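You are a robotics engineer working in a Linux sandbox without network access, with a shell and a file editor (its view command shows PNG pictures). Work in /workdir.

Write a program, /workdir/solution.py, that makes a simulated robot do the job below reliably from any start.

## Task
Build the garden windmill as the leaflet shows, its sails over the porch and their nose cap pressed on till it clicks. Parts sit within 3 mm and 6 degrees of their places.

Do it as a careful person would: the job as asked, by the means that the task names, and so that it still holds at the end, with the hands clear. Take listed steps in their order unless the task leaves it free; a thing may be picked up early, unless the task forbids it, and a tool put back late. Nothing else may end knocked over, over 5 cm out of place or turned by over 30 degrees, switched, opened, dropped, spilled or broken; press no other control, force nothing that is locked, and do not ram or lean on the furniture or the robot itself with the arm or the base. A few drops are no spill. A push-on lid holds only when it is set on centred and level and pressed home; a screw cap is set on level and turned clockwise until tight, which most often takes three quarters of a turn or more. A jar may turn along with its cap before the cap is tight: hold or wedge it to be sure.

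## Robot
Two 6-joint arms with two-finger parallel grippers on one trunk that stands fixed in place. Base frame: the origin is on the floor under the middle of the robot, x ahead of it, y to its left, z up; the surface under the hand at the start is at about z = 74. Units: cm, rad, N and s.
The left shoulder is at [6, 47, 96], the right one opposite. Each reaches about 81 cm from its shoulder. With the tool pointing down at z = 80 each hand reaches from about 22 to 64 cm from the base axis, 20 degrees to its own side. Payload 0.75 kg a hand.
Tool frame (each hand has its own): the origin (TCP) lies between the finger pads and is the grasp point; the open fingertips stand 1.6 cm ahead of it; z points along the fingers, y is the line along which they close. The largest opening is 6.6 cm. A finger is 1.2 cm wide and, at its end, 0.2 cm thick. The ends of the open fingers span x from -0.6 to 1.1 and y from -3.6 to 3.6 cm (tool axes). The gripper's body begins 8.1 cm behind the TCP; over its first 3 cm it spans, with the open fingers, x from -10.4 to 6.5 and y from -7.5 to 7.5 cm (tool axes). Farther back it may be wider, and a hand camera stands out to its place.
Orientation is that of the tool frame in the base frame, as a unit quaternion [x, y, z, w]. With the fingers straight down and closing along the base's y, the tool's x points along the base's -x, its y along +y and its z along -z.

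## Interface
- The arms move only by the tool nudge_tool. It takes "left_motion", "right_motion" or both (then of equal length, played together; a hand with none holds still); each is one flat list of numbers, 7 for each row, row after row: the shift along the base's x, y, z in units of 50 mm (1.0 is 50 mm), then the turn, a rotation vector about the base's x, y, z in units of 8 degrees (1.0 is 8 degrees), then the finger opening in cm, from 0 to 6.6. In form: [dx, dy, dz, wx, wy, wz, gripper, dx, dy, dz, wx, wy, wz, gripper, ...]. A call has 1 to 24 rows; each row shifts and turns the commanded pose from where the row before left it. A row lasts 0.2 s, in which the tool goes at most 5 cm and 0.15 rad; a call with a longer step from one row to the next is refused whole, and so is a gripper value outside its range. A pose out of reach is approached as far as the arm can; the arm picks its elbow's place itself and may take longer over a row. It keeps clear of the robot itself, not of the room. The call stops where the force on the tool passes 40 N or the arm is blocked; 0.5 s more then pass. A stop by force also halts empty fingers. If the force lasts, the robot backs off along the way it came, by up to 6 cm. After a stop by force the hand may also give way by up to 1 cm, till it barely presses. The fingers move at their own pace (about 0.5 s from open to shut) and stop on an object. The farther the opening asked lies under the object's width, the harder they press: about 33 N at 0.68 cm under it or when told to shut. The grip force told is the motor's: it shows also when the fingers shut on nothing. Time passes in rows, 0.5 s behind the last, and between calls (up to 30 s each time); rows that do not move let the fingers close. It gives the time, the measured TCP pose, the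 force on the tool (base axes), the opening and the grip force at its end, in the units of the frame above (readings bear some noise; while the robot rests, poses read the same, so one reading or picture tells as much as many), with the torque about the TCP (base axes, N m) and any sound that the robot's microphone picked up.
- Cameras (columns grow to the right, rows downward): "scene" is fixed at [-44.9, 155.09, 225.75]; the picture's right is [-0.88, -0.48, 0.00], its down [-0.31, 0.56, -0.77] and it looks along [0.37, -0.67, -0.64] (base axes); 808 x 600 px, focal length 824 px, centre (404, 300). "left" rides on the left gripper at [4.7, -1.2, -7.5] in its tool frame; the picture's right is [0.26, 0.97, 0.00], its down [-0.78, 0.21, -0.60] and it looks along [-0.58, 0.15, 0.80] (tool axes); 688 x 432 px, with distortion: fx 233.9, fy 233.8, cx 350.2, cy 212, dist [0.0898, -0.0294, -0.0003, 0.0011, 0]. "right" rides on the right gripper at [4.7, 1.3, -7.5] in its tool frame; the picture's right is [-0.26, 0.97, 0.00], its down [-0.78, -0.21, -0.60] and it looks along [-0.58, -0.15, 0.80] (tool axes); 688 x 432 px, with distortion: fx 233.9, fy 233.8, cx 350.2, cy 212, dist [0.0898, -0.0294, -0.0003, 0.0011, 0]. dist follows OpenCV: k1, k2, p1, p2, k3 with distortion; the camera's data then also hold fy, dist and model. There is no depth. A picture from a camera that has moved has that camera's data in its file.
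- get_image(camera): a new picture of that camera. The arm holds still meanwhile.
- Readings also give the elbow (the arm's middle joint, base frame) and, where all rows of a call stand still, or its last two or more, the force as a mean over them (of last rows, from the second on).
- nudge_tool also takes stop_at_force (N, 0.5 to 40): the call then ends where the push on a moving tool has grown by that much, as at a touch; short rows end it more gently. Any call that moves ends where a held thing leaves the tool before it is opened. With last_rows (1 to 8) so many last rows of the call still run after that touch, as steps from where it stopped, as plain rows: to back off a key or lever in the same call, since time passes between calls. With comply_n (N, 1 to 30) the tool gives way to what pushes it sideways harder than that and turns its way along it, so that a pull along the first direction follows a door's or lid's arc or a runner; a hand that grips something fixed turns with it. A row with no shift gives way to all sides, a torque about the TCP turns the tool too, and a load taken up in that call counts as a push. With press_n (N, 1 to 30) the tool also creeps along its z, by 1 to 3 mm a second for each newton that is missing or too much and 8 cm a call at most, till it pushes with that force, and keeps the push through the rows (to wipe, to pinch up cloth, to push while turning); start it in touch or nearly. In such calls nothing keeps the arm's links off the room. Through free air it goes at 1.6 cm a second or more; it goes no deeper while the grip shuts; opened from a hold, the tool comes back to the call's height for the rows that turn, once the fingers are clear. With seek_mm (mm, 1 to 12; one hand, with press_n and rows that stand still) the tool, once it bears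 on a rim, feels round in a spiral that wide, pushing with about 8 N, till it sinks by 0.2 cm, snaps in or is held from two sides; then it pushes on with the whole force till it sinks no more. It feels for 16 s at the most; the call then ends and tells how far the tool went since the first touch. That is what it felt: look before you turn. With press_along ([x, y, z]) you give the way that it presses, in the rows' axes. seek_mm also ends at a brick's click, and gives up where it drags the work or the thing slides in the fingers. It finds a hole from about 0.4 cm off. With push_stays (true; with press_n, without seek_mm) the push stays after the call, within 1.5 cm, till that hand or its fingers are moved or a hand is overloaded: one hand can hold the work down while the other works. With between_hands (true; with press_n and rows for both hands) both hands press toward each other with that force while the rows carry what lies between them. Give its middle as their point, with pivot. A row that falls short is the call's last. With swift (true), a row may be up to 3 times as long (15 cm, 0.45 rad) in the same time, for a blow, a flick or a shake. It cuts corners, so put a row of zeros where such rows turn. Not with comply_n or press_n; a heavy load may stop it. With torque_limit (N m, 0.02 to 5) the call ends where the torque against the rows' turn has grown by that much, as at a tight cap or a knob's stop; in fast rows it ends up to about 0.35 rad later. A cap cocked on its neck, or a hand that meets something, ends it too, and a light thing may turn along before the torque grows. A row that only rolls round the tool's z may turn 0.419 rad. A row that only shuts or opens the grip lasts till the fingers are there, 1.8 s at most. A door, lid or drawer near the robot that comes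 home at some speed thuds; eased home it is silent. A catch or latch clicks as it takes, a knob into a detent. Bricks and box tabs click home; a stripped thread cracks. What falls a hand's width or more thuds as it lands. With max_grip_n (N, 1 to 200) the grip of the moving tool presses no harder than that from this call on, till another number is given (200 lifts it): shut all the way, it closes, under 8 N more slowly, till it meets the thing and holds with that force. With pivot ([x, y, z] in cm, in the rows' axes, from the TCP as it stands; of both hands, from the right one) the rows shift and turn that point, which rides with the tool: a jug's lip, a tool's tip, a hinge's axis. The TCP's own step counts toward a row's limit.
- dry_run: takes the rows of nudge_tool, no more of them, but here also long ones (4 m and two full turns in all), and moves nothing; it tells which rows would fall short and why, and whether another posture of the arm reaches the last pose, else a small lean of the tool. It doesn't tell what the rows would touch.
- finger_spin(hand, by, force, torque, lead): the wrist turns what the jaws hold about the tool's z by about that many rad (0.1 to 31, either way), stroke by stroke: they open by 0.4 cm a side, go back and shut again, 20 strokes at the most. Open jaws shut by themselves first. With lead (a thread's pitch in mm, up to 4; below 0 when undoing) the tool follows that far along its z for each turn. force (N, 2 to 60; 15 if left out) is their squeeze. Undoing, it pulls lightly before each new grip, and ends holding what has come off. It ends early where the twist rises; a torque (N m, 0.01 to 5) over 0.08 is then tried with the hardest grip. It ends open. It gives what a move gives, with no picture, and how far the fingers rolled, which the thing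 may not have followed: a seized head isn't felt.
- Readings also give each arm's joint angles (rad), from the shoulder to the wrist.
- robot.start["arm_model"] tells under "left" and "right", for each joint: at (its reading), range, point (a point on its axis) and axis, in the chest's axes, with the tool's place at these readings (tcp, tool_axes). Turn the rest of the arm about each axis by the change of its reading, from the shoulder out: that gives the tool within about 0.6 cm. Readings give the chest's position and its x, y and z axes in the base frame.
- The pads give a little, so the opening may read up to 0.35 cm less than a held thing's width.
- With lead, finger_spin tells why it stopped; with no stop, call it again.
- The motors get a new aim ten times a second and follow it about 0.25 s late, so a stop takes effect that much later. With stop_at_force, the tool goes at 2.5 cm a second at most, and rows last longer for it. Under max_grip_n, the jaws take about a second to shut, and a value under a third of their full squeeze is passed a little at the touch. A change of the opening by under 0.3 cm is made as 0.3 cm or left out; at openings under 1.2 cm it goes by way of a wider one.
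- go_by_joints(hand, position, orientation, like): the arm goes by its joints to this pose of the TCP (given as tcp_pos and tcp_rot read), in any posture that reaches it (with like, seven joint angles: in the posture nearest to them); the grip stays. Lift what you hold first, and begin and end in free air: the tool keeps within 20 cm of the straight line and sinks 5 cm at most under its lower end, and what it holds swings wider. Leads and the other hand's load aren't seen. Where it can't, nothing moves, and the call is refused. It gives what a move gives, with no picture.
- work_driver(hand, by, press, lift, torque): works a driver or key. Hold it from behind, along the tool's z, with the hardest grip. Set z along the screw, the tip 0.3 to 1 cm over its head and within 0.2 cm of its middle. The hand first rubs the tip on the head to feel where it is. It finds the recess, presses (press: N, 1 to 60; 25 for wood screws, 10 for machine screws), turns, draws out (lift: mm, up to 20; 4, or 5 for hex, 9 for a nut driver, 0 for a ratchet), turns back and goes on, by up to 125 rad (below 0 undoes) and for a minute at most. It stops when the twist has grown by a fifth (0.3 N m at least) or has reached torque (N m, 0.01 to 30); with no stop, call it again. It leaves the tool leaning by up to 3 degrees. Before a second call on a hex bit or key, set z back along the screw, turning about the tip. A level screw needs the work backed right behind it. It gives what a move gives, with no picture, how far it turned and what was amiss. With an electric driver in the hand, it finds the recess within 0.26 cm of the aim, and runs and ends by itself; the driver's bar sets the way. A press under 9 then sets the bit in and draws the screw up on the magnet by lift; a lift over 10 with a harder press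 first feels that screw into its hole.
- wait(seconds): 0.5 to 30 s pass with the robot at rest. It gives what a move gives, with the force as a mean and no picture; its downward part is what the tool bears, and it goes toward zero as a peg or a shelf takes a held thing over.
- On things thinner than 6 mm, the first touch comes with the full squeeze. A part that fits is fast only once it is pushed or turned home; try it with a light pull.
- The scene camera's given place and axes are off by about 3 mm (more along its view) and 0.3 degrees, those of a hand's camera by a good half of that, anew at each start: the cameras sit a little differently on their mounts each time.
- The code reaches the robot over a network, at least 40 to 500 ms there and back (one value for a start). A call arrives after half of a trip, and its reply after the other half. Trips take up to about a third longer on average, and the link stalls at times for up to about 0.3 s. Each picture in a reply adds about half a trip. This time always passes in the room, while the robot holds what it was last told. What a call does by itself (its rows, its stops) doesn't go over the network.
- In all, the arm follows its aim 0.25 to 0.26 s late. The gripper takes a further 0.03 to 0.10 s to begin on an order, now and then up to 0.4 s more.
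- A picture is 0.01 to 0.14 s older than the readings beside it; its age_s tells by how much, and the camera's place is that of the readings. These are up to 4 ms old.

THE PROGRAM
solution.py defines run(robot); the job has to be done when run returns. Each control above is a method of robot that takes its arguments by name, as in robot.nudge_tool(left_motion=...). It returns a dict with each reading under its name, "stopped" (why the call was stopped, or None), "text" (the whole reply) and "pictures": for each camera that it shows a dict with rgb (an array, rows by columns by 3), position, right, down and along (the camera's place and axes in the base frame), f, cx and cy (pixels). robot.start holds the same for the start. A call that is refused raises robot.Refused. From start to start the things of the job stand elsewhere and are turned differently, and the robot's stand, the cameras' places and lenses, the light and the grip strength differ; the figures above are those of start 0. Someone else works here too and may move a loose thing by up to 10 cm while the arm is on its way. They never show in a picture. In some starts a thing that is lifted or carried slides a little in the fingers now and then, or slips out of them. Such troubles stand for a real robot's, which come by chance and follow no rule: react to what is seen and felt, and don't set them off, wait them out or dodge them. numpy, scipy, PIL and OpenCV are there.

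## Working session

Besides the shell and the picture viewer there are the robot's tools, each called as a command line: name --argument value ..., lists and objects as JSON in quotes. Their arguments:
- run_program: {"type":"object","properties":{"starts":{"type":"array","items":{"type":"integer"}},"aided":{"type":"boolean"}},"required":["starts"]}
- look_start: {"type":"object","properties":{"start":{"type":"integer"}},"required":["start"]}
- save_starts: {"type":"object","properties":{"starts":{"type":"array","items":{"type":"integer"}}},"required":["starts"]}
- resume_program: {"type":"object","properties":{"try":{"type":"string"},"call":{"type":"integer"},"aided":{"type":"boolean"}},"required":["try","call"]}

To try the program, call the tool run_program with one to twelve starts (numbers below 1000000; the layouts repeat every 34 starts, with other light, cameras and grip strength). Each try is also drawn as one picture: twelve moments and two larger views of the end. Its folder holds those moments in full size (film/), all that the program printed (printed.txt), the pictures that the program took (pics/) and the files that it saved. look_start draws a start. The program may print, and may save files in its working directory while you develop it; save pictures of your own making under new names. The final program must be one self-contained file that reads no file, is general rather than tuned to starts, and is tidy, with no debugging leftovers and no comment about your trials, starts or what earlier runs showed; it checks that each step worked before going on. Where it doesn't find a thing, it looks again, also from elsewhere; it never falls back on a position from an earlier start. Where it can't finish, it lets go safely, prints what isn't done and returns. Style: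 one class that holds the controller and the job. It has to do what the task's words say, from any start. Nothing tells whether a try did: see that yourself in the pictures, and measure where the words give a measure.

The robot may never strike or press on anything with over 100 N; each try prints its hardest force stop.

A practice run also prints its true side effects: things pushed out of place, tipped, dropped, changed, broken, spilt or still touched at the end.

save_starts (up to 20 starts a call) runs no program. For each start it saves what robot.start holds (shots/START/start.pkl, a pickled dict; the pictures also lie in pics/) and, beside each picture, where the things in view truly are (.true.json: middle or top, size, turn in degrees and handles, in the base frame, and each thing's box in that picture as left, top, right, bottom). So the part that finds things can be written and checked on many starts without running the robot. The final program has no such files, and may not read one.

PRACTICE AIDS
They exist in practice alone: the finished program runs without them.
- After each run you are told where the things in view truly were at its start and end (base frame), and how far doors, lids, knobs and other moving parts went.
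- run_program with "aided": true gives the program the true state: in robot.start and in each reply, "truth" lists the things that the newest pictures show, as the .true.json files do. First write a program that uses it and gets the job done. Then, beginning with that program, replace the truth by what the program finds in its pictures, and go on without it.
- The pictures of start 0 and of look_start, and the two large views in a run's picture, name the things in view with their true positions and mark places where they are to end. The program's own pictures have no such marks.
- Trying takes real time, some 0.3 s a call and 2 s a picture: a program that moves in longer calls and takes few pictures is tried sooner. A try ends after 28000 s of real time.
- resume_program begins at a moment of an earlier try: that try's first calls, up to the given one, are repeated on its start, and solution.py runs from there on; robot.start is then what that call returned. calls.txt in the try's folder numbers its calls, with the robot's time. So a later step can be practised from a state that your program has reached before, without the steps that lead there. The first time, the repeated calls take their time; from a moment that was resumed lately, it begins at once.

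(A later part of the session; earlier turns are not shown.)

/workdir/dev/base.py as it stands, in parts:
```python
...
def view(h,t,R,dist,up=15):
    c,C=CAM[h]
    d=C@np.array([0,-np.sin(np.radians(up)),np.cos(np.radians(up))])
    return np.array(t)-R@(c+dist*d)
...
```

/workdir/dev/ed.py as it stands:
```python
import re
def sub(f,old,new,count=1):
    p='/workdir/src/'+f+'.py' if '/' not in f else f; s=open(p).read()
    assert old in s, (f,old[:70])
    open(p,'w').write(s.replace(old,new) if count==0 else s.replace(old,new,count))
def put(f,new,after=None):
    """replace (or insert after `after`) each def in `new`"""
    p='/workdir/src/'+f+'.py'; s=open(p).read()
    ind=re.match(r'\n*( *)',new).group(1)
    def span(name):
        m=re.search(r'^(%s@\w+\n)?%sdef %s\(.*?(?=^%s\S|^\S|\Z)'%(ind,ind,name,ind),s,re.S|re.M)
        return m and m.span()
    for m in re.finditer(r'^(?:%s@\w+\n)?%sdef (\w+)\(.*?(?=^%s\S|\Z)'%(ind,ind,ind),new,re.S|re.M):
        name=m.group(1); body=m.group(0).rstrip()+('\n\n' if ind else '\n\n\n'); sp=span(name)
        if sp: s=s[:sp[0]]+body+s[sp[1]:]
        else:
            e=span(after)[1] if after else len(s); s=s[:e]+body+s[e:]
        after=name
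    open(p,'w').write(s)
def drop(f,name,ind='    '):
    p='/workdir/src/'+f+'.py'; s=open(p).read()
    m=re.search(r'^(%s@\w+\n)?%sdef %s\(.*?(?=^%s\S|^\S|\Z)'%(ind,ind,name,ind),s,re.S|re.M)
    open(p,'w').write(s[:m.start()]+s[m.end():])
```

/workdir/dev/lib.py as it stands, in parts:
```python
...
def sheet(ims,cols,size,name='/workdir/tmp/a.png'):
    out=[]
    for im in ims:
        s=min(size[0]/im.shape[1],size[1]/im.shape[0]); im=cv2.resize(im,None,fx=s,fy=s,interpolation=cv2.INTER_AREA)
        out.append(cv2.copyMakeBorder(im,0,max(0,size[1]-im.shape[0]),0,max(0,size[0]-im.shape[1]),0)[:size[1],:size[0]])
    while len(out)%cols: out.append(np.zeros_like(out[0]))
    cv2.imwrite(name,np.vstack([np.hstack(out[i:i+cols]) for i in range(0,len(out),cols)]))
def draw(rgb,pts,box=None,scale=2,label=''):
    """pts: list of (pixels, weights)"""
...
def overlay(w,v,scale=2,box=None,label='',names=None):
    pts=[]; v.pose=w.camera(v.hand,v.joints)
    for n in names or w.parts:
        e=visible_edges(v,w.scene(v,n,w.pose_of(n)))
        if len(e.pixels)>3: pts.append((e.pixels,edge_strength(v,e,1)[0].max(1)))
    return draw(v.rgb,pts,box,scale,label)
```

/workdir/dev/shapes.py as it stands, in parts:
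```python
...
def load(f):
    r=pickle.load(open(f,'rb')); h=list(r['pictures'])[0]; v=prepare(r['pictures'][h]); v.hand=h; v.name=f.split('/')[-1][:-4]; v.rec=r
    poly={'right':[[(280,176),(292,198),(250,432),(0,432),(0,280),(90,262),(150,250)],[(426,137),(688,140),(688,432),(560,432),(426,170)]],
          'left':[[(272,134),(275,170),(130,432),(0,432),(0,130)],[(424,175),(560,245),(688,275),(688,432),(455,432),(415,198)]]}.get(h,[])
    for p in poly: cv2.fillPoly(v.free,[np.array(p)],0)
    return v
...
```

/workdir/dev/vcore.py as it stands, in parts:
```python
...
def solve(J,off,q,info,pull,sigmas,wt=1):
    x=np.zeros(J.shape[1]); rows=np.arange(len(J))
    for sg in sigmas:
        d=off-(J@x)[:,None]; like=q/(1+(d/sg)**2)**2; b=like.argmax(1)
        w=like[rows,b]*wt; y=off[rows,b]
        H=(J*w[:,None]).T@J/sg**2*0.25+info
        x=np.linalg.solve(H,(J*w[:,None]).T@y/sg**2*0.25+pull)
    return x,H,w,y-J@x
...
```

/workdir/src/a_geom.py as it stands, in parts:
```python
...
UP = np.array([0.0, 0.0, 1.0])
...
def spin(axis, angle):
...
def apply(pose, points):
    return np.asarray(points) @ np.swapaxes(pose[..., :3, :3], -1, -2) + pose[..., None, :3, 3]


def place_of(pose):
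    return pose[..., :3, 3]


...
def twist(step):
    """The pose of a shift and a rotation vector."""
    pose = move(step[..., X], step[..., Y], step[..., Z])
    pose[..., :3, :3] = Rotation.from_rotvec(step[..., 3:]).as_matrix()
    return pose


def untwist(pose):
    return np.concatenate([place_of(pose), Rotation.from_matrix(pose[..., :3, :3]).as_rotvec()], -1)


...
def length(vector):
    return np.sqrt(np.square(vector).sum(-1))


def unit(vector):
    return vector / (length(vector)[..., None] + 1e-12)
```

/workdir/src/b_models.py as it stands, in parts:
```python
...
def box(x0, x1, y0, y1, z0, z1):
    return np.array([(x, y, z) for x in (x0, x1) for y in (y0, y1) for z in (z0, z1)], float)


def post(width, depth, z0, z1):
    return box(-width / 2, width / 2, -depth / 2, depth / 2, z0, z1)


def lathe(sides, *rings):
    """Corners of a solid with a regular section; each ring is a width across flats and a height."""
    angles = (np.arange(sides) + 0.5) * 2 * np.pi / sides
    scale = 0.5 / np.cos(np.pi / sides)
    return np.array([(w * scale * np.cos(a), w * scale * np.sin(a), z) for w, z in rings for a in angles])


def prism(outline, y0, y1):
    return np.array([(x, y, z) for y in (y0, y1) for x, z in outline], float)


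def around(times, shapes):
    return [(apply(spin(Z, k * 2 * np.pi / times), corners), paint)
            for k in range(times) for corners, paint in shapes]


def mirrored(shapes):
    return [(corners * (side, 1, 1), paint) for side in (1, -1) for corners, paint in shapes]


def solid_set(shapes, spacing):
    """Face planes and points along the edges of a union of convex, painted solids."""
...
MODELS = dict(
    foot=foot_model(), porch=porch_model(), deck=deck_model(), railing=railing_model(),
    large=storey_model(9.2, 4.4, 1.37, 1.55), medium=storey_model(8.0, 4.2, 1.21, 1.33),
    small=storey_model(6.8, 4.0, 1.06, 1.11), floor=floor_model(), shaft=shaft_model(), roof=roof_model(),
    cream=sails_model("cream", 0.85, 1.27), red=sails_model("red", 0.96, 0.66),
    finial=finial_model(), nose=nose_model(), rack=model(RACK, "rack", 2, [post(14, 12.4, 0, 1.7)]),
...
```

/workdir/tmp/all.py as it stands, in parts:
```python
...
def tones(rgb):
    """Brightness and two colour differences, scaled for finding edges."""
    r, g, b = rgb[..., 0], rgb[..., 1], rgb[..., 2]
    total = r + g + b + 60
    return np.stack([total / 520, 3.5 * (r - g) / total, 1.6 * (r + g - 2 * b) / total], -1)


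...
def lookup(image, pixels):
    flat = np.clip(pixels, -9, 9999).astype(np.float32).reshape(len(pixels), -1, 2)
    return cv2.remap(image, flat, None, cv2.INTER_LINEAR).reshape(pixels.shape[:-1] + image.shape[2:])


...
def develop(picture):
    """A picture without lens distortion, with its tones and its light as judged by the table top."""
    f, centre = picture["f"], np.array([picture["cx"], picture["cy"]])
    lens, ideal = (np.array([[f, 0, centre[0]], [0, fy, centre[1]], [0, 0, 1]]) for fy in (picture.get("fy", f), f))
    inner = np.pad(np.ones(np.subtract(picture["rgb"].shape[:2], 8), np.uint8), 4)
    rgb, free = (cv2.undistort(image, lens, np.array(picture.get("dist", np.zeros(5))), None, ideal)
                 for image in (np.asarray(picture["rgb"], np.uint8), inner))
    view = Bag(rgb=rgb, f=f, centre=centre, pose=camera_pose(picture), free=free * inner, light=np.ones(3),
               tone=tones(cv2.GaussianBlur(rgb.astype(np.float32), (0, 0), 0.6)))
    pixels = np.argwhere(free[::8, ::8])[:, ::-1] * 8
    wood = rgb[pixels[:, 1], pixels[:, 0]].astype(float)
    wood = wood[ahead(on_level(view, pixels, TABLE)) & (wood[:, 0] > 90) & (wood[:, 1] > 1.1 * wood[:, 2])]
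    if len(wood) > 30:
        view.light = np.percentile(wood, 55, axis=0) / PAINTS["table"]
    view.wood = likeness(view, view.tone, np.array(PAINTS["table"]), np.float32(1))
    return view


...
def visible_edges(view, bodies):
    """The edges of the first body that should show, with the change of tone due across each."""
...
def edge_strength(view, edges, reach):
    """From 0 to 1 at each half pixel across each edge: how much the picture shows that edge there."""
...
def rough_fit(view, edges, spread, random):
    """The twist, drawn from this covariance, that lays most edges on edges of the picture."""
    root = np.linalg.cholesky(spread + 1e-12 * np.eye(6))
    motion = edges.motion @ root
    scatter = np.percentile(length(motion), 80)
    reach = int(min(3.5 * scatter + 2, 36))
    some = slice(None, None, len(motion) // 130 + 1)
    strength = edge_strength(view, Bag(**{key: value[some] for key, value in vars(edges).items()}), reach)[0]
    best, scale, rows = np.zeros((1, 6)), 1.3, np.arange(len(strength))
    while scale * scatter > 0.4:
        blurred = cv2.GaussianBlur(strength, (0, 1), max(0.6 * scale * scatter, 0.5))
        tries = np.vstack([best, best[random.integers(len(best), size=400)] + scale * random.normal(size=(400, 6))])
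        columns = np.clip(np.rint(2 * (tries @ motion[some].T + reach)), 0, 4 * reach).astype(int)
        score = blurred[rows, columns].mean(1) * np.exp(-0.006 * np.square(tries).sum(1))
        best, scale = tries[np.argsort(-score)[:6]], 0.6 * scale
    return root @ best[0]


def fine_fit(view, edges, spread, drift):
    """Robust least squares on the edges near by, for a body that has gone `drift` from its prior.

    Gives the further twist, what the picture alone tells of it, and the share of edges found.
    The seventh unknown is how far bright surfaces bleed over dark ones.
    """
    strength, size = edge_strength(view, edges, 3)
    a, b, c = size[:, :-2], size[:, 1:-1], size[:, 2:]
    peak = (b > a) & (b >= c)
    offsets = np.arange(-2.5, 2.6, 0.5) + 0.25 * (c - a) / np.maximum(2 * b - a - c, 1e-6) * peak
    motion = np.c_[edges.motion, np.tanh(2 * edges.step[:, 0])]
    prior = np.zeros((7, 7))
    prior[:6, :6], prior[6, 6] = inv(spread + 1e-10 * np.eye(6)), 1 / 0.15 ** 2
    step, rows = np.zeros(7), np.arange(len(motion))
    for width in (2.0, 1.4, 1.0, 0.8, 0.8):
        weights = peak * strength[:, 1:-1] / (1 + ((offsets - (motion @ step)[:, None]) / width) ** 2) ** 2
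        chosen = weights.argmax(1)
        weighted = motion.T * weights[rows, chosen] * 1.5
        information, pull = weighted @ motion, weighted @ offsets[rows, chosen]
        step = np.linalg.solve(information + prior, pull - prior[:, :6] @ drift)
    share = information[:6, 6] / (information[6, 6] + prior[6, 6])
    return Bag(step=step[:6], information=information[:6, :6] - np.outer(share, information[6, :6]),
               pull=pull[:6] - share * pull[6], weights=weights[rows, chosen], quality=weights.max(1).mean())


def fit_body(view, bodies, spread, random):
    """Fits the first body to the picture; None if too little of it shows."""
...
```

View /workdir/tmp/a.png

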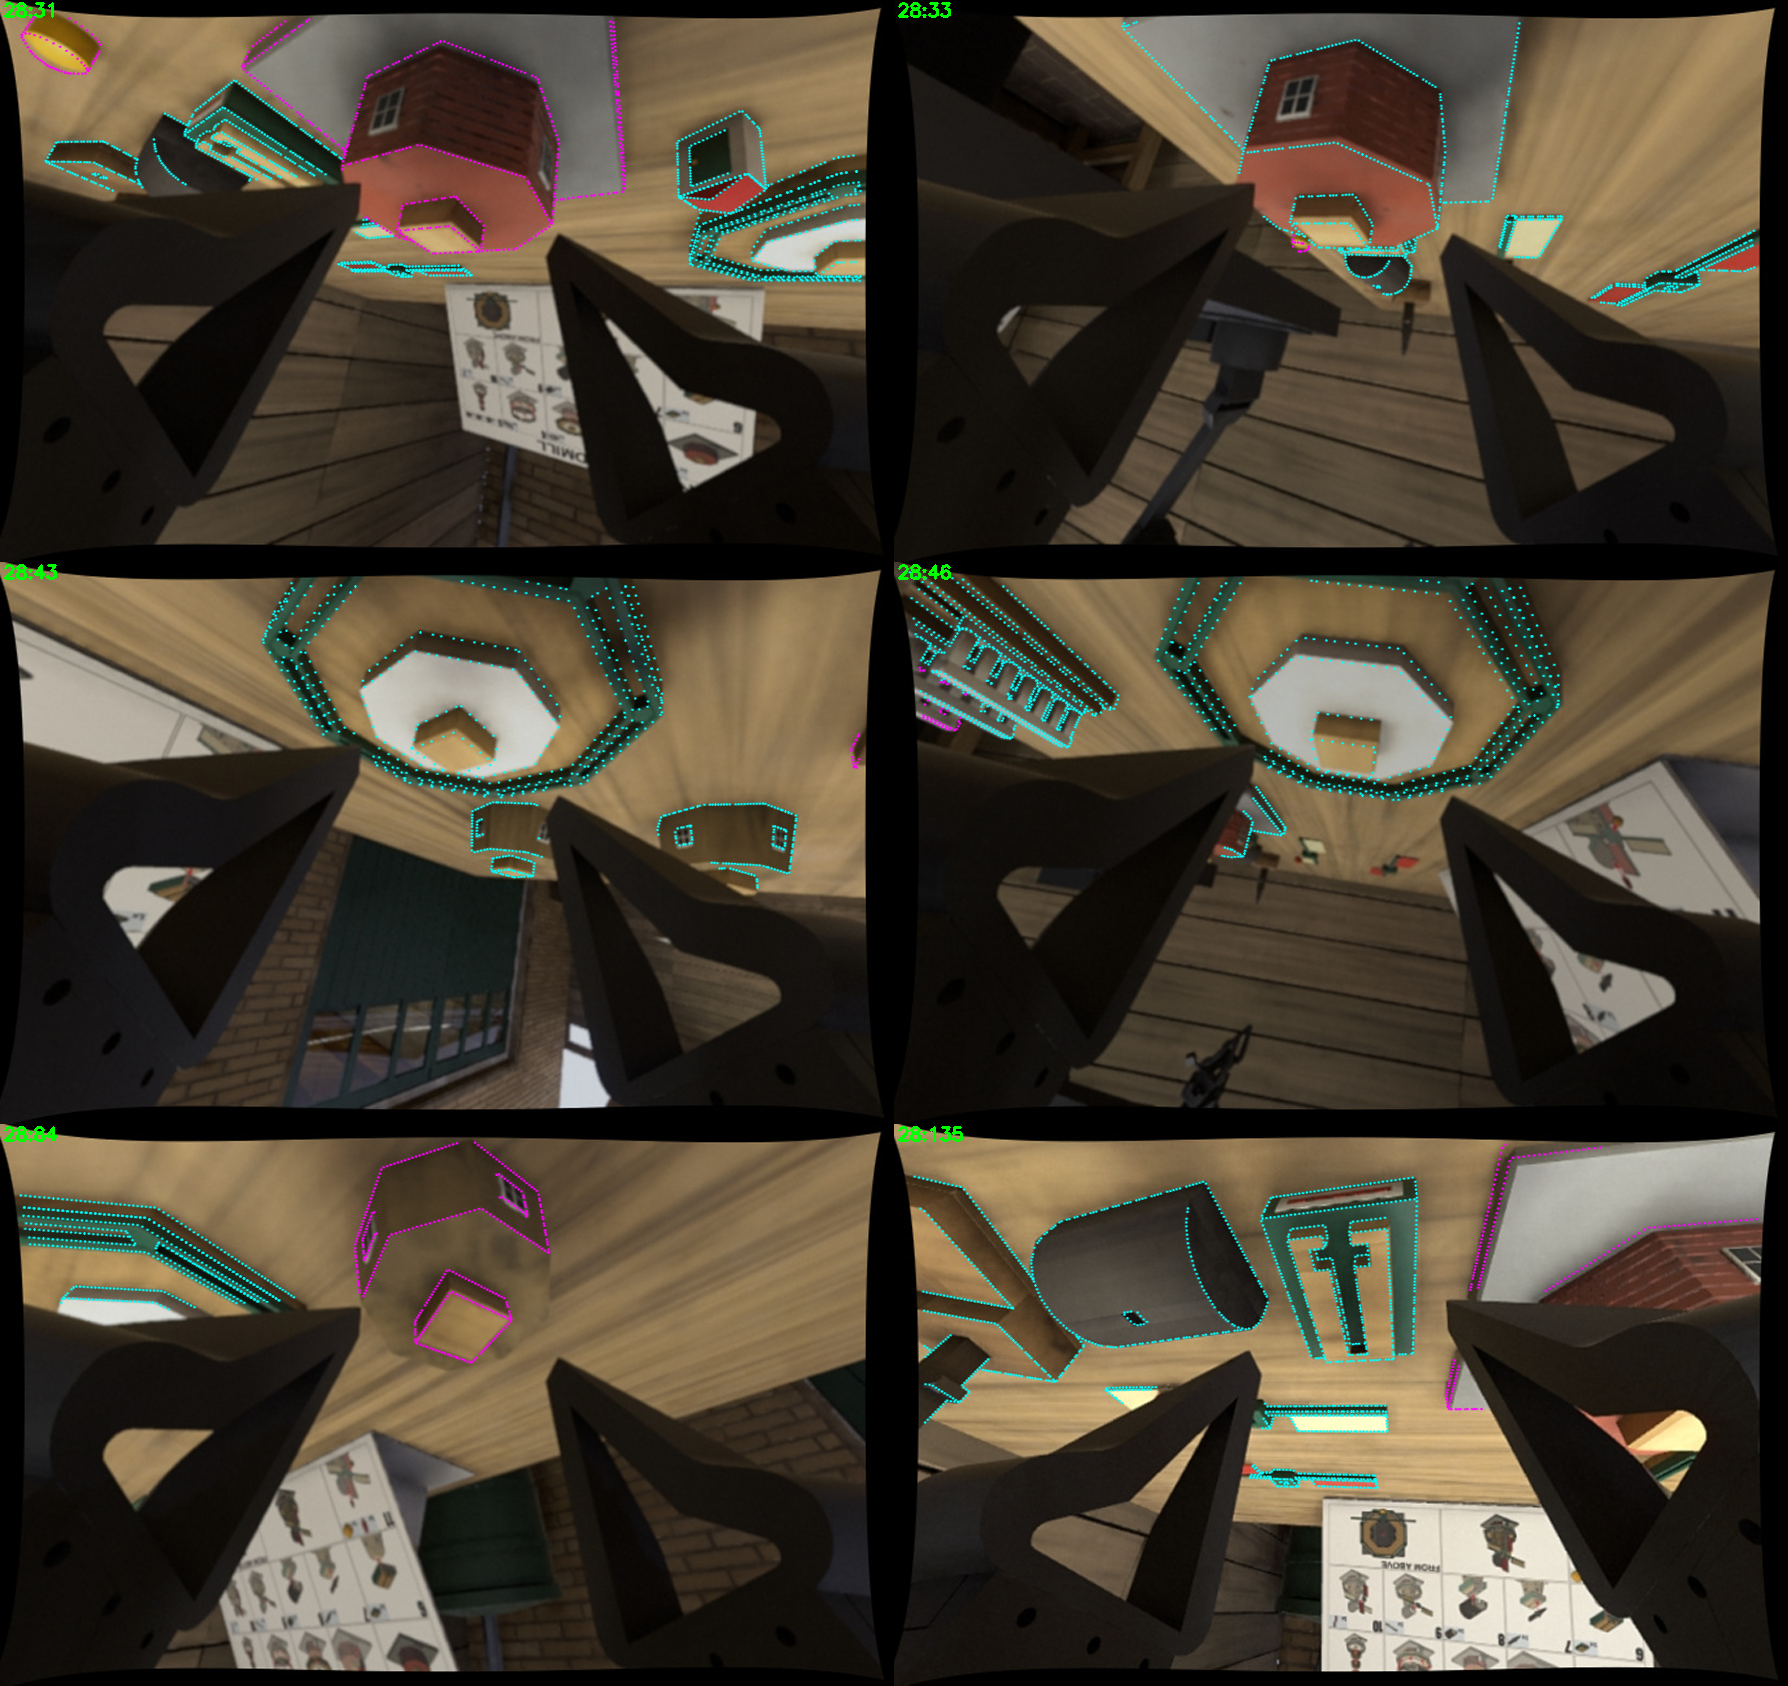

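```bash
cd /workdir && cat > dev/refit.py <<'EOF'
from lib import *
from scipy.spatial import cKDTree
def load_view(f):
    d=pickle.load(open(f,'rb')); rgb=cv2.imread(f[:-4]+'.jpg')[...,::-1].copy()
    v=Bag(rgb=rgb,f=d['f'],centre=d['centre'],pose=d['pose'],light=d['light'],free=cv2.imdecode(d['free'],0),parts=d['parts'],name=f,hand=d['hand'],arm=d['arm'],
          tone=tones(cv2.GaussianBlur(rgb.astype(np.float32),(0,0),.6)))
    return v
def index_points(shapes,spacing=.16):
    P=[];I=[];base=0
    for corners,_ in shapes:
        faces=ConvexHull(corners).equations
        faces=faces[np.unique(faces.round(4)+0.0,axis=0,return_index=True)[1]]
        on=(np.abs(corners@faces[:,:3].T+faces[:,3])<1e-3).astype(int)
        for i,j in np.argwhere(np.triu(on@on.T,1)>=2):
            a,b=corners[i],corners[j]; c=max(1,round(length(b-a)/spacing))
            for k in range(c): P.append(a+(b-a)*(k+.5)/c); I.append((base+i,base+j,(k+.5)/c))
        base+=len(corners)
    return cKDTree(np.array(P)),np.array(I)
def views_of(name,runs='026',maxd=26,minpts=40,most=45):
    out=[]
    for f in sorted(glob.glob(f'/workdir/runs/{runs}_start*/v*.pkl')):
        d=pickle.load(open(f,'rb'))
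        for n,uv,q in d['pts']:
            if n.split()[0]==name and len(uv)>=minpts:
                dist=length(place_of(d['pose'])-place_of(d['parts'][n]))
                if dist<maxd: out.append((dist/len(uv)**.5,f,n))
    out=sorted(out)[:most]
    return [(load_view(f),n) for _,f,n in out]
def refit(name,make,P,fixed={},iters=4,V=None,loose=.1,turn=.01,**kw):
    V=V or views_of(name,**kw); keys=list(P); p=np.array([P[k] for k in keys],float); p0=p.copy()
    sig=np.array([fixed.get(k,.3) for k in keys]); rnd=np.random.default_rng(0)
    poses=[inv(v.pose)@v.parts[n] for v,n in V]
    mk=lambda p: make(Bag(**dict(zip(keys,p))))
    for it in range(iters):
        shapes=mk(p); thing=solid_set(shapes,.16); tree,I=index_points(shapes)
        C=lambda p: np.vstack([c for c,_ in mk(p)])
        dC=np.stack([(C(p+1e-4*e)-C(p))/1e-4 for e in np.eye(len(p))],-1)
        H=np.diag(sig**-2.); g=H@(p0-p); res=[]; Q=[]; last=[]
        for k,(v,n) in enumerate(V):
            others=[(MODELS[o.split()[0]],inv(v.pose)@T) for o,T in v.parts.items() if o!=n and length(place_of(T)-place_of(v.parts[n]))<25]
            sp=np.diag(np.repeat([loose,turn],3)**2)*(1 if it==0 else .1)
            fit=fit_body(v,[(thing,poses[k])]+others,sp,rnd)
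            if not fit or fit.quality<.1: continue
            poses[k]=poses[k]@twist(fit.step)
            e=visible_edges(v,[(thing,poses[k])]+others)
            if len(e.pixels)<10: continue
            strength,size=edge_strength(v,e,3); a,b,c=size[:,:-2],size[:,1:-1],size[:,2:]; peak=(b>a)&(b>=c)
            off=np.arange(-2.5,2.6,.5)+.25*(c-a)/np.maximum(2*b-a-c,1e-6)*peak
            W=peak*strength[:,1:-1]/(1+(off/(2.5 if it<iters-2 else 1.5))**2)**2; ch=W.argmax(1); r=np.arange(len(ch)); W,off=W[r,ch],off[r,ch]
            ii=I[tree.query(e.points)[1]]; t=ii[:,2,None,None]; dP=(1-t)*dC[ii[:,0].astype(int)]+t*dC[ii[:,1].astype(int)]
            Jp=np.einsum('ni,nij->nj',e.motion[:,:3],dP); Jx=np.c_[e.motion,np.tanh(2*e.step[:,0])]
            pr=np.diag(np.r_[np.repeat([2*loose,2*turn],3),.15]**-2.); drift=np.r_[untwist(inv(inv(v.pose)@v.parts[n])@poses[k]),0]
            A=(Jx.T*W)@Jx+pr; B=(Jx.T*W)@Jp; bx=(Jx.T*W)@off-pr@drift
            H+=(Jp.T*W)@Jp-B.T@inv(A)@B; g+=(Jp.T*W)@off-B.T@inv(A)@bx
            res.append(np.sqrt((W*off**2).sum()/W.sum())); Q.append(fit.quality); last.append((k,A,B,bx)); v.e=e; v.W=W; v.off=off
        d=np.linalg.solve(H,g); p=p+d
        for k,A,B,bx in last: poses[k]=poses[k]@twist((inv(A)@(bx-B@d))[:6])
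        if it in (0,iters-1): print(name,len(res),'views rms %.2f q %.3f'%(np.mean(res),np.mean(Q)),'bleed %.2f'%np.mean([(inv(A)@bx)[6] for k,A,B,bx in last]))
    print('  '+', '.join('%s=%.3f(%d)'%(k,x,s*1e3) for k,x,s in zip(keys,p,np.sqrt(np.diag(inv(H))))))
    return V
def crops(V,n=6,size=(440,400),cols=3,raw=False,skip=1):
    ims=[]
    for v,_ in [x for x in V if hasattr(x[0],'e')][::skip][:n]:
        lo,hi=v.e.pixels.min(0)-10,v.e.pixels.max(0)+10; b=np.r_[np.maximum(lo,0),np.minimum(hi,(688,432))].astype(int)
        s=min(size[0]/(b[2]-b[0]),size[1]/(b[3]-b[1]))
        g=(255*(v.rgb/255.)**.7).astype(np.uint8)
        ims.append(draw(g,[] if raw else [(v.e.pixels,v.W)],b,s,v.name[-12:-4]))
    return ims
EOF
cat > tmp/r1.py <<'EOF'
import sys; sys.path.insert(0,'/workdir/dev')
from refit import *
def peg(p,h): return [(np.vstack([post(p.pw,p.pw,h,p.top-p.ch),post(p.pt,p.pt,p.top,p.top)[::2]]),'pale')]
PEG=dict(pw=3,pt=2.7,ch=.3)
def foot(p):
    frame=mirrored([(box(p.xi,p.xo,-p.yi,-4.7,p.sh,p.fz),'white')])+[(box(-p.xo,p.xo,-p.yo,-p.yi,p.sh,p.fz),'white')]
    return [(post(15,15,0,p.sh),'slab'),(lathe(8,(p.w0,p.sh),(p.w1,p.h)),'brick')]+frame+peg(p,p.h)
V=refit('foot',foot,dict(sh=1.3,w0=9.6,w1=9.6,h=5.8,top=7.2,xi=1.37,xo=1.7,yi=6.75,yo=7.08,fz=1.9,**PEG),dict(top=.003),iters=6)
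ims=crops(V,3,(600,500))
def deck(p):
    slant=np.tan(np.pi/8)
    walls=[[(side*r*slant,-r,0) for side in (1,-1) for r in radii] for radii in ((p.r0,p.r1),(p.r2,p.r3))]
    end=np.array([(p.e,-p.r1,0),(p.e,-p.r2,0)])
    walls.append(np.vstack([end,apply(spin(Z,np.pi/4),end*(-1,1,1)),[(p.r2*slant,-p.r2,0)]]))
    rim=around(8,[(np.vstack([w+p.fh*UP,w+p.rz*UP]),'green') for w in walls])
    return [(lathe(8,(16.6,0),(16.6,p.fh)),'plank'),(lathe(8,(p.w0,p.fh),(p.w1,p.h)),'white')]+rim+peg(p,p.h)
V=refit('deck',deck,dict(fh=.95,rz=1.55,r0=7.1,r1=7.4,r2=8.,r3=8.29,e=2.75,w0=9.2,w1=9.2,h=1.8,top=3.2,**PEG),dict(top=.003),iters=6)
ims+=crops(V,3,(600,500))
sheet(ims,3,(600,500))
EOF
time python tmp/r1.py
```

```text
foot 45 views rms 0.58 q 0.345 bleed -0.12
foot 45 views rms 0.46 q 0.376 bleed -0.07
  sh=1.291(5), w0=9.547(7), w1=9.670(4), h=5.736(4), top=7.202(2), xi=1.384(5), xo=1.696(5), yi=6.786(6), yo=7.134(6), fz=1.857(8), pw=3.030(4), pt=2.730(5), ch=0.206(6)
deck 30 views rms 0.60 q 0.358 bleed -0.13
deck 30 views rms 0.46 q 0.402 bleed -0.15
  fh=0.912(7), rz=1.541(6), r0=7.093(3), r1=7.428(4), r2=7.989(4), r3=8.301(4), e=2.720(5), w0=9.285(10), w1=9.245(7), h=1.823(7), top=3.199(2), pw=2.989(8), pt=2.621(17), ch=0.200(10)
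real	0m11.822s
user	0m10.890s
sys	0m0.396s
```

View /workdir/tmp/a.png

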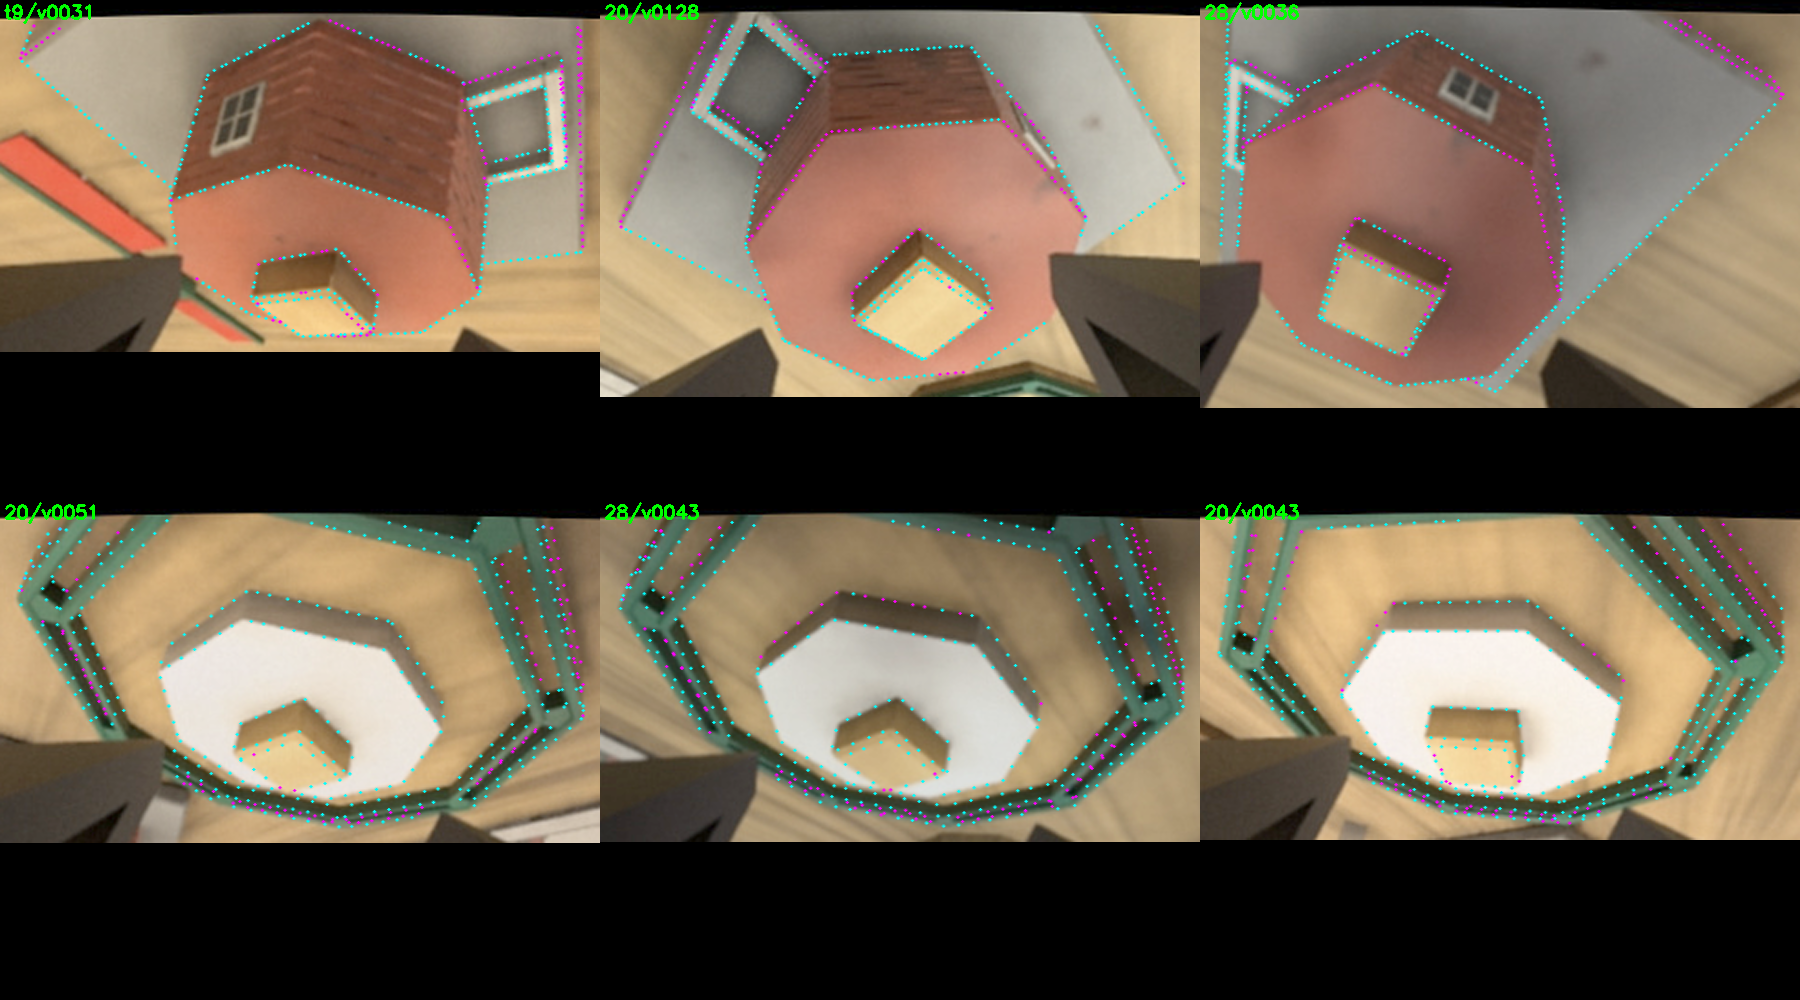

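```bash
cd /workdir && cat > tmp/r2.py <<'EOF'
import sys; sys.path.insert(0,'/workdir/dev')
import refit as R_, lib
from refit import *
old=lib.edge_strength
MIX=np.array([[1,1,1],[3,-3,0],[1.5,1.5,-3]],np.float32).T
def make(gamma):
    def es(view,edges,reach):
        s,size=old(view,edges,reach)
        if gamma is None: return s,size
        if getattr(view,'gamma',0)!=gamma: view.gamma=gamma; view.lin=cv2.GaussianBlur((view.rgb/np.float32(255))**gamma,(0,0),.6)@MIX
        offsets=np.arange(-reach-1,reach+1.1,.5); line=edges.pixels[:,None]+offsets[:,None]*edges.normals[:,None]; along=edges.normals[:,None,::-1]*(1,-1)
        pr=sum(lookup(view.lin,line+side*along) for side in (-.7,.7))
        return s,length(pr[:,4:]-pr[:,:-4])
    return es
src=open('/workdir/tmp/r1.py').read()
exec(src[src.index('def peg'):src.index('V=refit')]); exec(src[src.index('def deck'):src.index("V=refit('deck")])
s=open('/workdir/dev/refit.py').read().replace("3),.15]**-2.","3),.5]**-2."); open('/workdir/dev/refit.py','w').write(s); exec(s[s.index('def refit'):s.index('def crops')],vars(R_))
VF,VD=views_of('foot'),views_of('deck')
for g in (None,1,2.2):
    lib.edge_strength=R_.edge_strength=make(g); print('gamma',g)
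    R_.refit('foot',foot,dict(sh=1.3,w0=9.6,w1=9.6,h=5.8,top=7.2,xi=1.37,xo=1.7,yi=6.75,yo=7.08,fz=1.9,**PEG),dict(top=.003),iters=5,V=VF)
    R_.refit('deck',deck,dict(fh=.95,rz=1.55,r0=7.1,r1=7.4,r2=8.,r3=8.29,e=2.75,w0=9.2,w1=9.2,h=1.8,top=3.2,**PEG),dict(top=.003),iters=5,V=VD)
EOF
time python tmp/r2.py
```

```text
gamma None
foot 45 views rms 0.58 q 0.345 bleed -0.26
foot 45 views rms 0.44 q 0.392 bleed -0.19
  sh=1.294(5), w0=9.574(8), w1=9.672(5), h=5.740(5), top=7.202(2), xi=1.391(5), xo=1.687(5), yi=6.790(6), yo=7.126(7), fz=1.869(8), pw=3.042(4), pt=2.721(5), ch=0.210(5)
deck 30 views rms 0.60 q 0.358 bleed -0.17
deck 30 views rms 0.50 q 0.425 bleed -0.44
  fh=0.880(7), rz=1.554(7), r0=7.086(3), r1=7.421(3), r2=7.980(3), r3=8.297(3), e=2.727(5), w0=9.256(10), w1=9.199(7), h=1.817(7), top=3.200(2), pw=3.014(9), pt=2.614(17), ch=0.177(10)
gamma 1
foot 45 views rms 0.56 q 0.343 bleed -0.21
foot 45 views rms 0.42 q 0.371 bleed -0.07
  sh=1.293(5), w0=9.560(8), w1=9.696(5), h=5.749(5), top=7.203(2), xi=1.387(5), xo=1.694(5), yi=6.786(6), yo=7.125(7), fz=1.874(8), pw=3.004(7), pt=2.748(6), ch=0.195(20)
deck 30 views rms 0.60 q 0.322 bleed 0.15
deck 30 views rms 0.37 q 0.444 bleed -0.21
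  fh=0.819(6), rz=1.561(6), r0=7.083(3), r1=7.415(4), r2=7.988(4), r3=8.301(3), e=2.739(5), w0=9.228(10), w1=9.210(8), h=1.808(7), top=3.200(2), pw=3.005(9), pt=2.649(18), ch=0.195(10)
gamma 2.2
foot 45 views rms 0.56 q 0.327 bleed -0.01
foot 45 views rms 0.44 q 0.338 bleed 0.12
  sh=1.315(5), w0=9.537(8), w1=9.673(5), h=5.765(5), top=7.203(2), xi=1.391(5), xo=1.691(5), yi=6.776(6), yo=7.104(7), fz=1.897(8), pw=3.009(7), pt=2.773(6), ch=0.283(38)
deck 30 views rms 0.67 q 0.288 bleed 0.49
deck 30 views rms 0.39 q 0.400 bleed 0.14
  fh=0.811(7), rz=1.574(7), r0=7.077(4), r1=7.414(5), r2=7.995(5), r3=8.306(5), e=2.744(5), w0=9.221(12), w1=9.209(9), h=1.810(7), top=3.200(2), pw=2.998(9), pt=2.667(18), ch=0.198(10)
real	0m29.622s
user	0m27.780s
sys	0m0.657s
```

```bash
cd /workdir && cat > tmp/e.py <<'EOF'
import sys; sys.path.insert(0,'/workdir/dev')
from ed import *
put('d_vision','''
def changes_across(image, edges, reach):
    """The pixels at each half step across each edge, and how much the image changes there."""
    line = edges.pixels[:, None] + np.arange(-reach - 1, reach + 1.1, 0.5)[:, None] * edges.normals[:, None]
    along = edges.normals[:, None, ::-1] * (1, -1)
    profile = sum(lookup(image, line + side * along) for side in (-0.7, 0.7)) / 2
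    return line[:, 2:-2], profile[:, 4:] - profile[:, :-4]


def edge_strength(view, edges, reach):
    """From 0 to 1 at each half pixel across each edge: how much the picture shows that edge there."""
    line, change = changes_across(view.tone, edges, reach)
    size = length(change)
    agreement = np.clip((change * unit(edges.step)[:, None]).sum(-1) / (size + 1e-6), 0, 1) ** 2
    size *= np.maximum(agreement, 0.15 * edges.outer[:, None]) * lookup(view.free, line)
    return size ** 2 / (size ** 2 + (0.04 + 0.18 * length(edges.step))[:, None] ** 2)
''',after='visible_edges')
sub('d_vision','''    strength, size = edge_strength(view, edges, 3)
''','''    strength, size = edge_strength(view, edges, 3), length(changes_across(view.plain, edges, 3)[1])
''')
sub('d_vision',"vars(edges).items()}), reach)[0]","vars(edges).items()}), reach)")
put('d_vision','''
def plain_tones(rgb):
    """Like tones, but blur mixes these evenly, so that edges stay where they are."""
    return (rgb / np.float32(255)) ** 1.4 @ np.array([(1, 3, 1.5), (1, -3, 1.5), (1, 0, -3)], np.float32)
''',after='tones')
sub('d_vision',"""tone=tones(cv2.GaussianBlur(rgb.astype(np.float32), (0, 0), 0.6)))""","""tone=tones(cv2.GaussianBlur(rgb.astype(np.float32), (0, 0), 0.6)),
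               plain=cv2.GaussianBlur(plain_tones(rgb), (0, 0), 0.6))""")
sub('/workdir/dev/refit.py',"strength,size=edge_strength(v,e,3);","strength,size=edge_strength(v,e,3),length(changes_across(v.plain,e,3)[1]);")
sub('/workdir/dev/refit.py',"(0,0),.6)))","(0,0),.6)),plain=cv2.GaussianBlur(plain_tones(rgb),(0,0),.6))")
sub('/workdir/dev/refit.py',"3),.5]**-2.","3),.1]**-2.")
sub('/workdir/dev/lib.py',"edge_strength(v,e,1)[0].max(1)","edge_strength(v,e,1).max(1)")
EOF
python tmp/e.py; cat > tmp/r2.py <<'EOF'
import sys; sys.path.insert(0,'/workdir/dev')
from refit import *
def peg(p,h): return [(np.vstack([post(p.pw,p.pw,h,p.top-p.ch),post(p.pt,p.pt,p.top,p.top)[::2]]),'pale')]
PEG=dict(pw=3,pt=2.7,ch=.2)
def foot(p):
    frame=mirrored([(box(p.xi,p.xo,-p.yi,-4.7,p.sh,p.fz),'white')])+[(box(-p.xo,p.xo,-p.yo,-p.yi,p.sh,p.fz),'white')]
    win=[(apply(spin(Z,k*np.pi/2),box(-p.wx,p.wx,-p.wy,-4.7,p.wz0,p.wz1)),'slab') for k in (1,2,3)]
    return [(np.vstack([post(p.s0,p.s0,0,0)[::2],post(p.s1,p.s1,p.sh,p.sh)[::2]]),'slab'),(lathe(8,(p.w0,p.sh),(p.w1,p.h)),'brick')]+frame+peg(p,p.h)+win
V=refit('foot',foot,dict(s0=15,s1=15,sh=1.4,w0=9.6,w1=9.6,h=5.8,top=7.2,xi=1.37,xo=1.7,yi=6.75,yo=7.08,fz=2.,wx=.75,wy=4.86,wz0=2.8,wz1=4.8,**PEG),dict(top=.003,s1=.003),iters=7)
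ims=crops(V,3,(500,400),skip=3)
def storey(p):
    window=np.array([(x,(p.w0-p.w1)/2*z/p.h-p.w0/2-y,z) for x,y,z in box(-p.wx,p.wx,-.06,p.wy,p.z0,p.z1)])
    return [(lathe(8,(p.w0,0),(p.w1,p.h)),'thatch')]+around(4,[(window,'white')])+peg(p,p.h)
for n,(w,h,ww,wh) in dict(large=(9.2,4.4,1.37,1.55),medium=(8.0,4.2,1.21,1.33),small=(6.8,4.0,1.06,1.11)).items():
    V=refit(n,storey,dict(w0=w,w1=w-1.2,h=h,top=h+1.4,wx=ww/2,wy=.06,z0=.475*h-wh/2,z1=.475*h+wh/2,**PEG),dict(top=.003,w0=.02),iters=5)
    ims+=crops(V,1,(500,400))
def porch(p):
    return [(post(p.w,p.d,0,p.h),'white'),(prism([(-p.rw/2,p.h),(p.rw/2,p.h),(0,p.top)],-p.rd/2,p.rd/2),'red'),(box(-p.dx,p.dx,-p.dy,-.8,p.z0,p.z1),'door')]
V=refit('porch',porch,dict(w=2.6,d=1.8,h=3.2,rw=2.6,rd=1.8,top=3.9,dx=.75,dy=.93,z0=.64,z1=2.9),dict(top=.02,w=.02,d=.02),iters=5,turn=.02)
ims+=crops(V,3,(500,400),raw=True)
sheet(ims,3,(500,400))
EOF
time python tmp/r2.py
```

```text
foot 45 views rms 0.61 q 0.354 bleed -0.04
foot 45 views rms 0.42 q 0.399 bleed -0.01
  s0=15.127(13), s1=15.000(2), sh=1.287(5), w0=9.590(7), w1=9.710(5), h=5.734(5), top=7.200(2), xi=1.390(5), xo=1.699(5), yi=6.799(6), yo=7.137(6), fz=1.845(8), wx=0.716(6), wy=4.947(5), wz0=2.839(11), wz1=4.526(10), pw=3.013(6), pt=2.755(5), ch=0.225(21)
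large 23 views rms 0.42 q 0.470 bleed -0.03
large 23 views rms 0.29 q 0.477 bleed 0.00
  w0=9.207(14), w1=8.022(13), h=4.376(7), top=5.801(2), wx=0.674(5), wy=0.108(5), z0=1.360(15), z1=2.911(12), pw=3.003(8), pt=2.731(9), ch=0.200(300)
medium 26 views rms 0.38 q 0.516 bleed -0.02
medium 26 views rms 0.28 q 0.511 bleed -0.00
  w0=8.001(13), w1=6.806(11), h=4.175(6), top=5.602(2), wx=0.581(4), wy=0.101(5), z0=1.358(11), z1=2.693(11), pw=2.993(7), pt=2.705(9), ch=0.280(104)
small 31 views rms 0.39 q 0.537 bleed -0.02
small 31 views rms 0.30 q 0.538 bleed -0.00
  w0=6.806(11), w1=5.611(9), h=3.974(5), top=5.402(2), wx=0.508(3), wy=0.082(4), z0=1.342(11), z1=2.455(10), pw=2.994(6), pt=2.724(8), ch=0.263(196)
porch 37 views rms 0.36 q 0.481 bleed 0.01
porch 37 views rms 0.25 q 0.496 bleed -0.00
  w=2.610(8), d=1.804(11), h=3.174(12), rw=2.608(9), rd=1.819(8), top=3.919(12), dx=0.792(7), dy=0.953(9), z0=0.583(16), z1=2.908(17)
real	0m16.015s
user	0m14.949s
sys	0m0.477s
```

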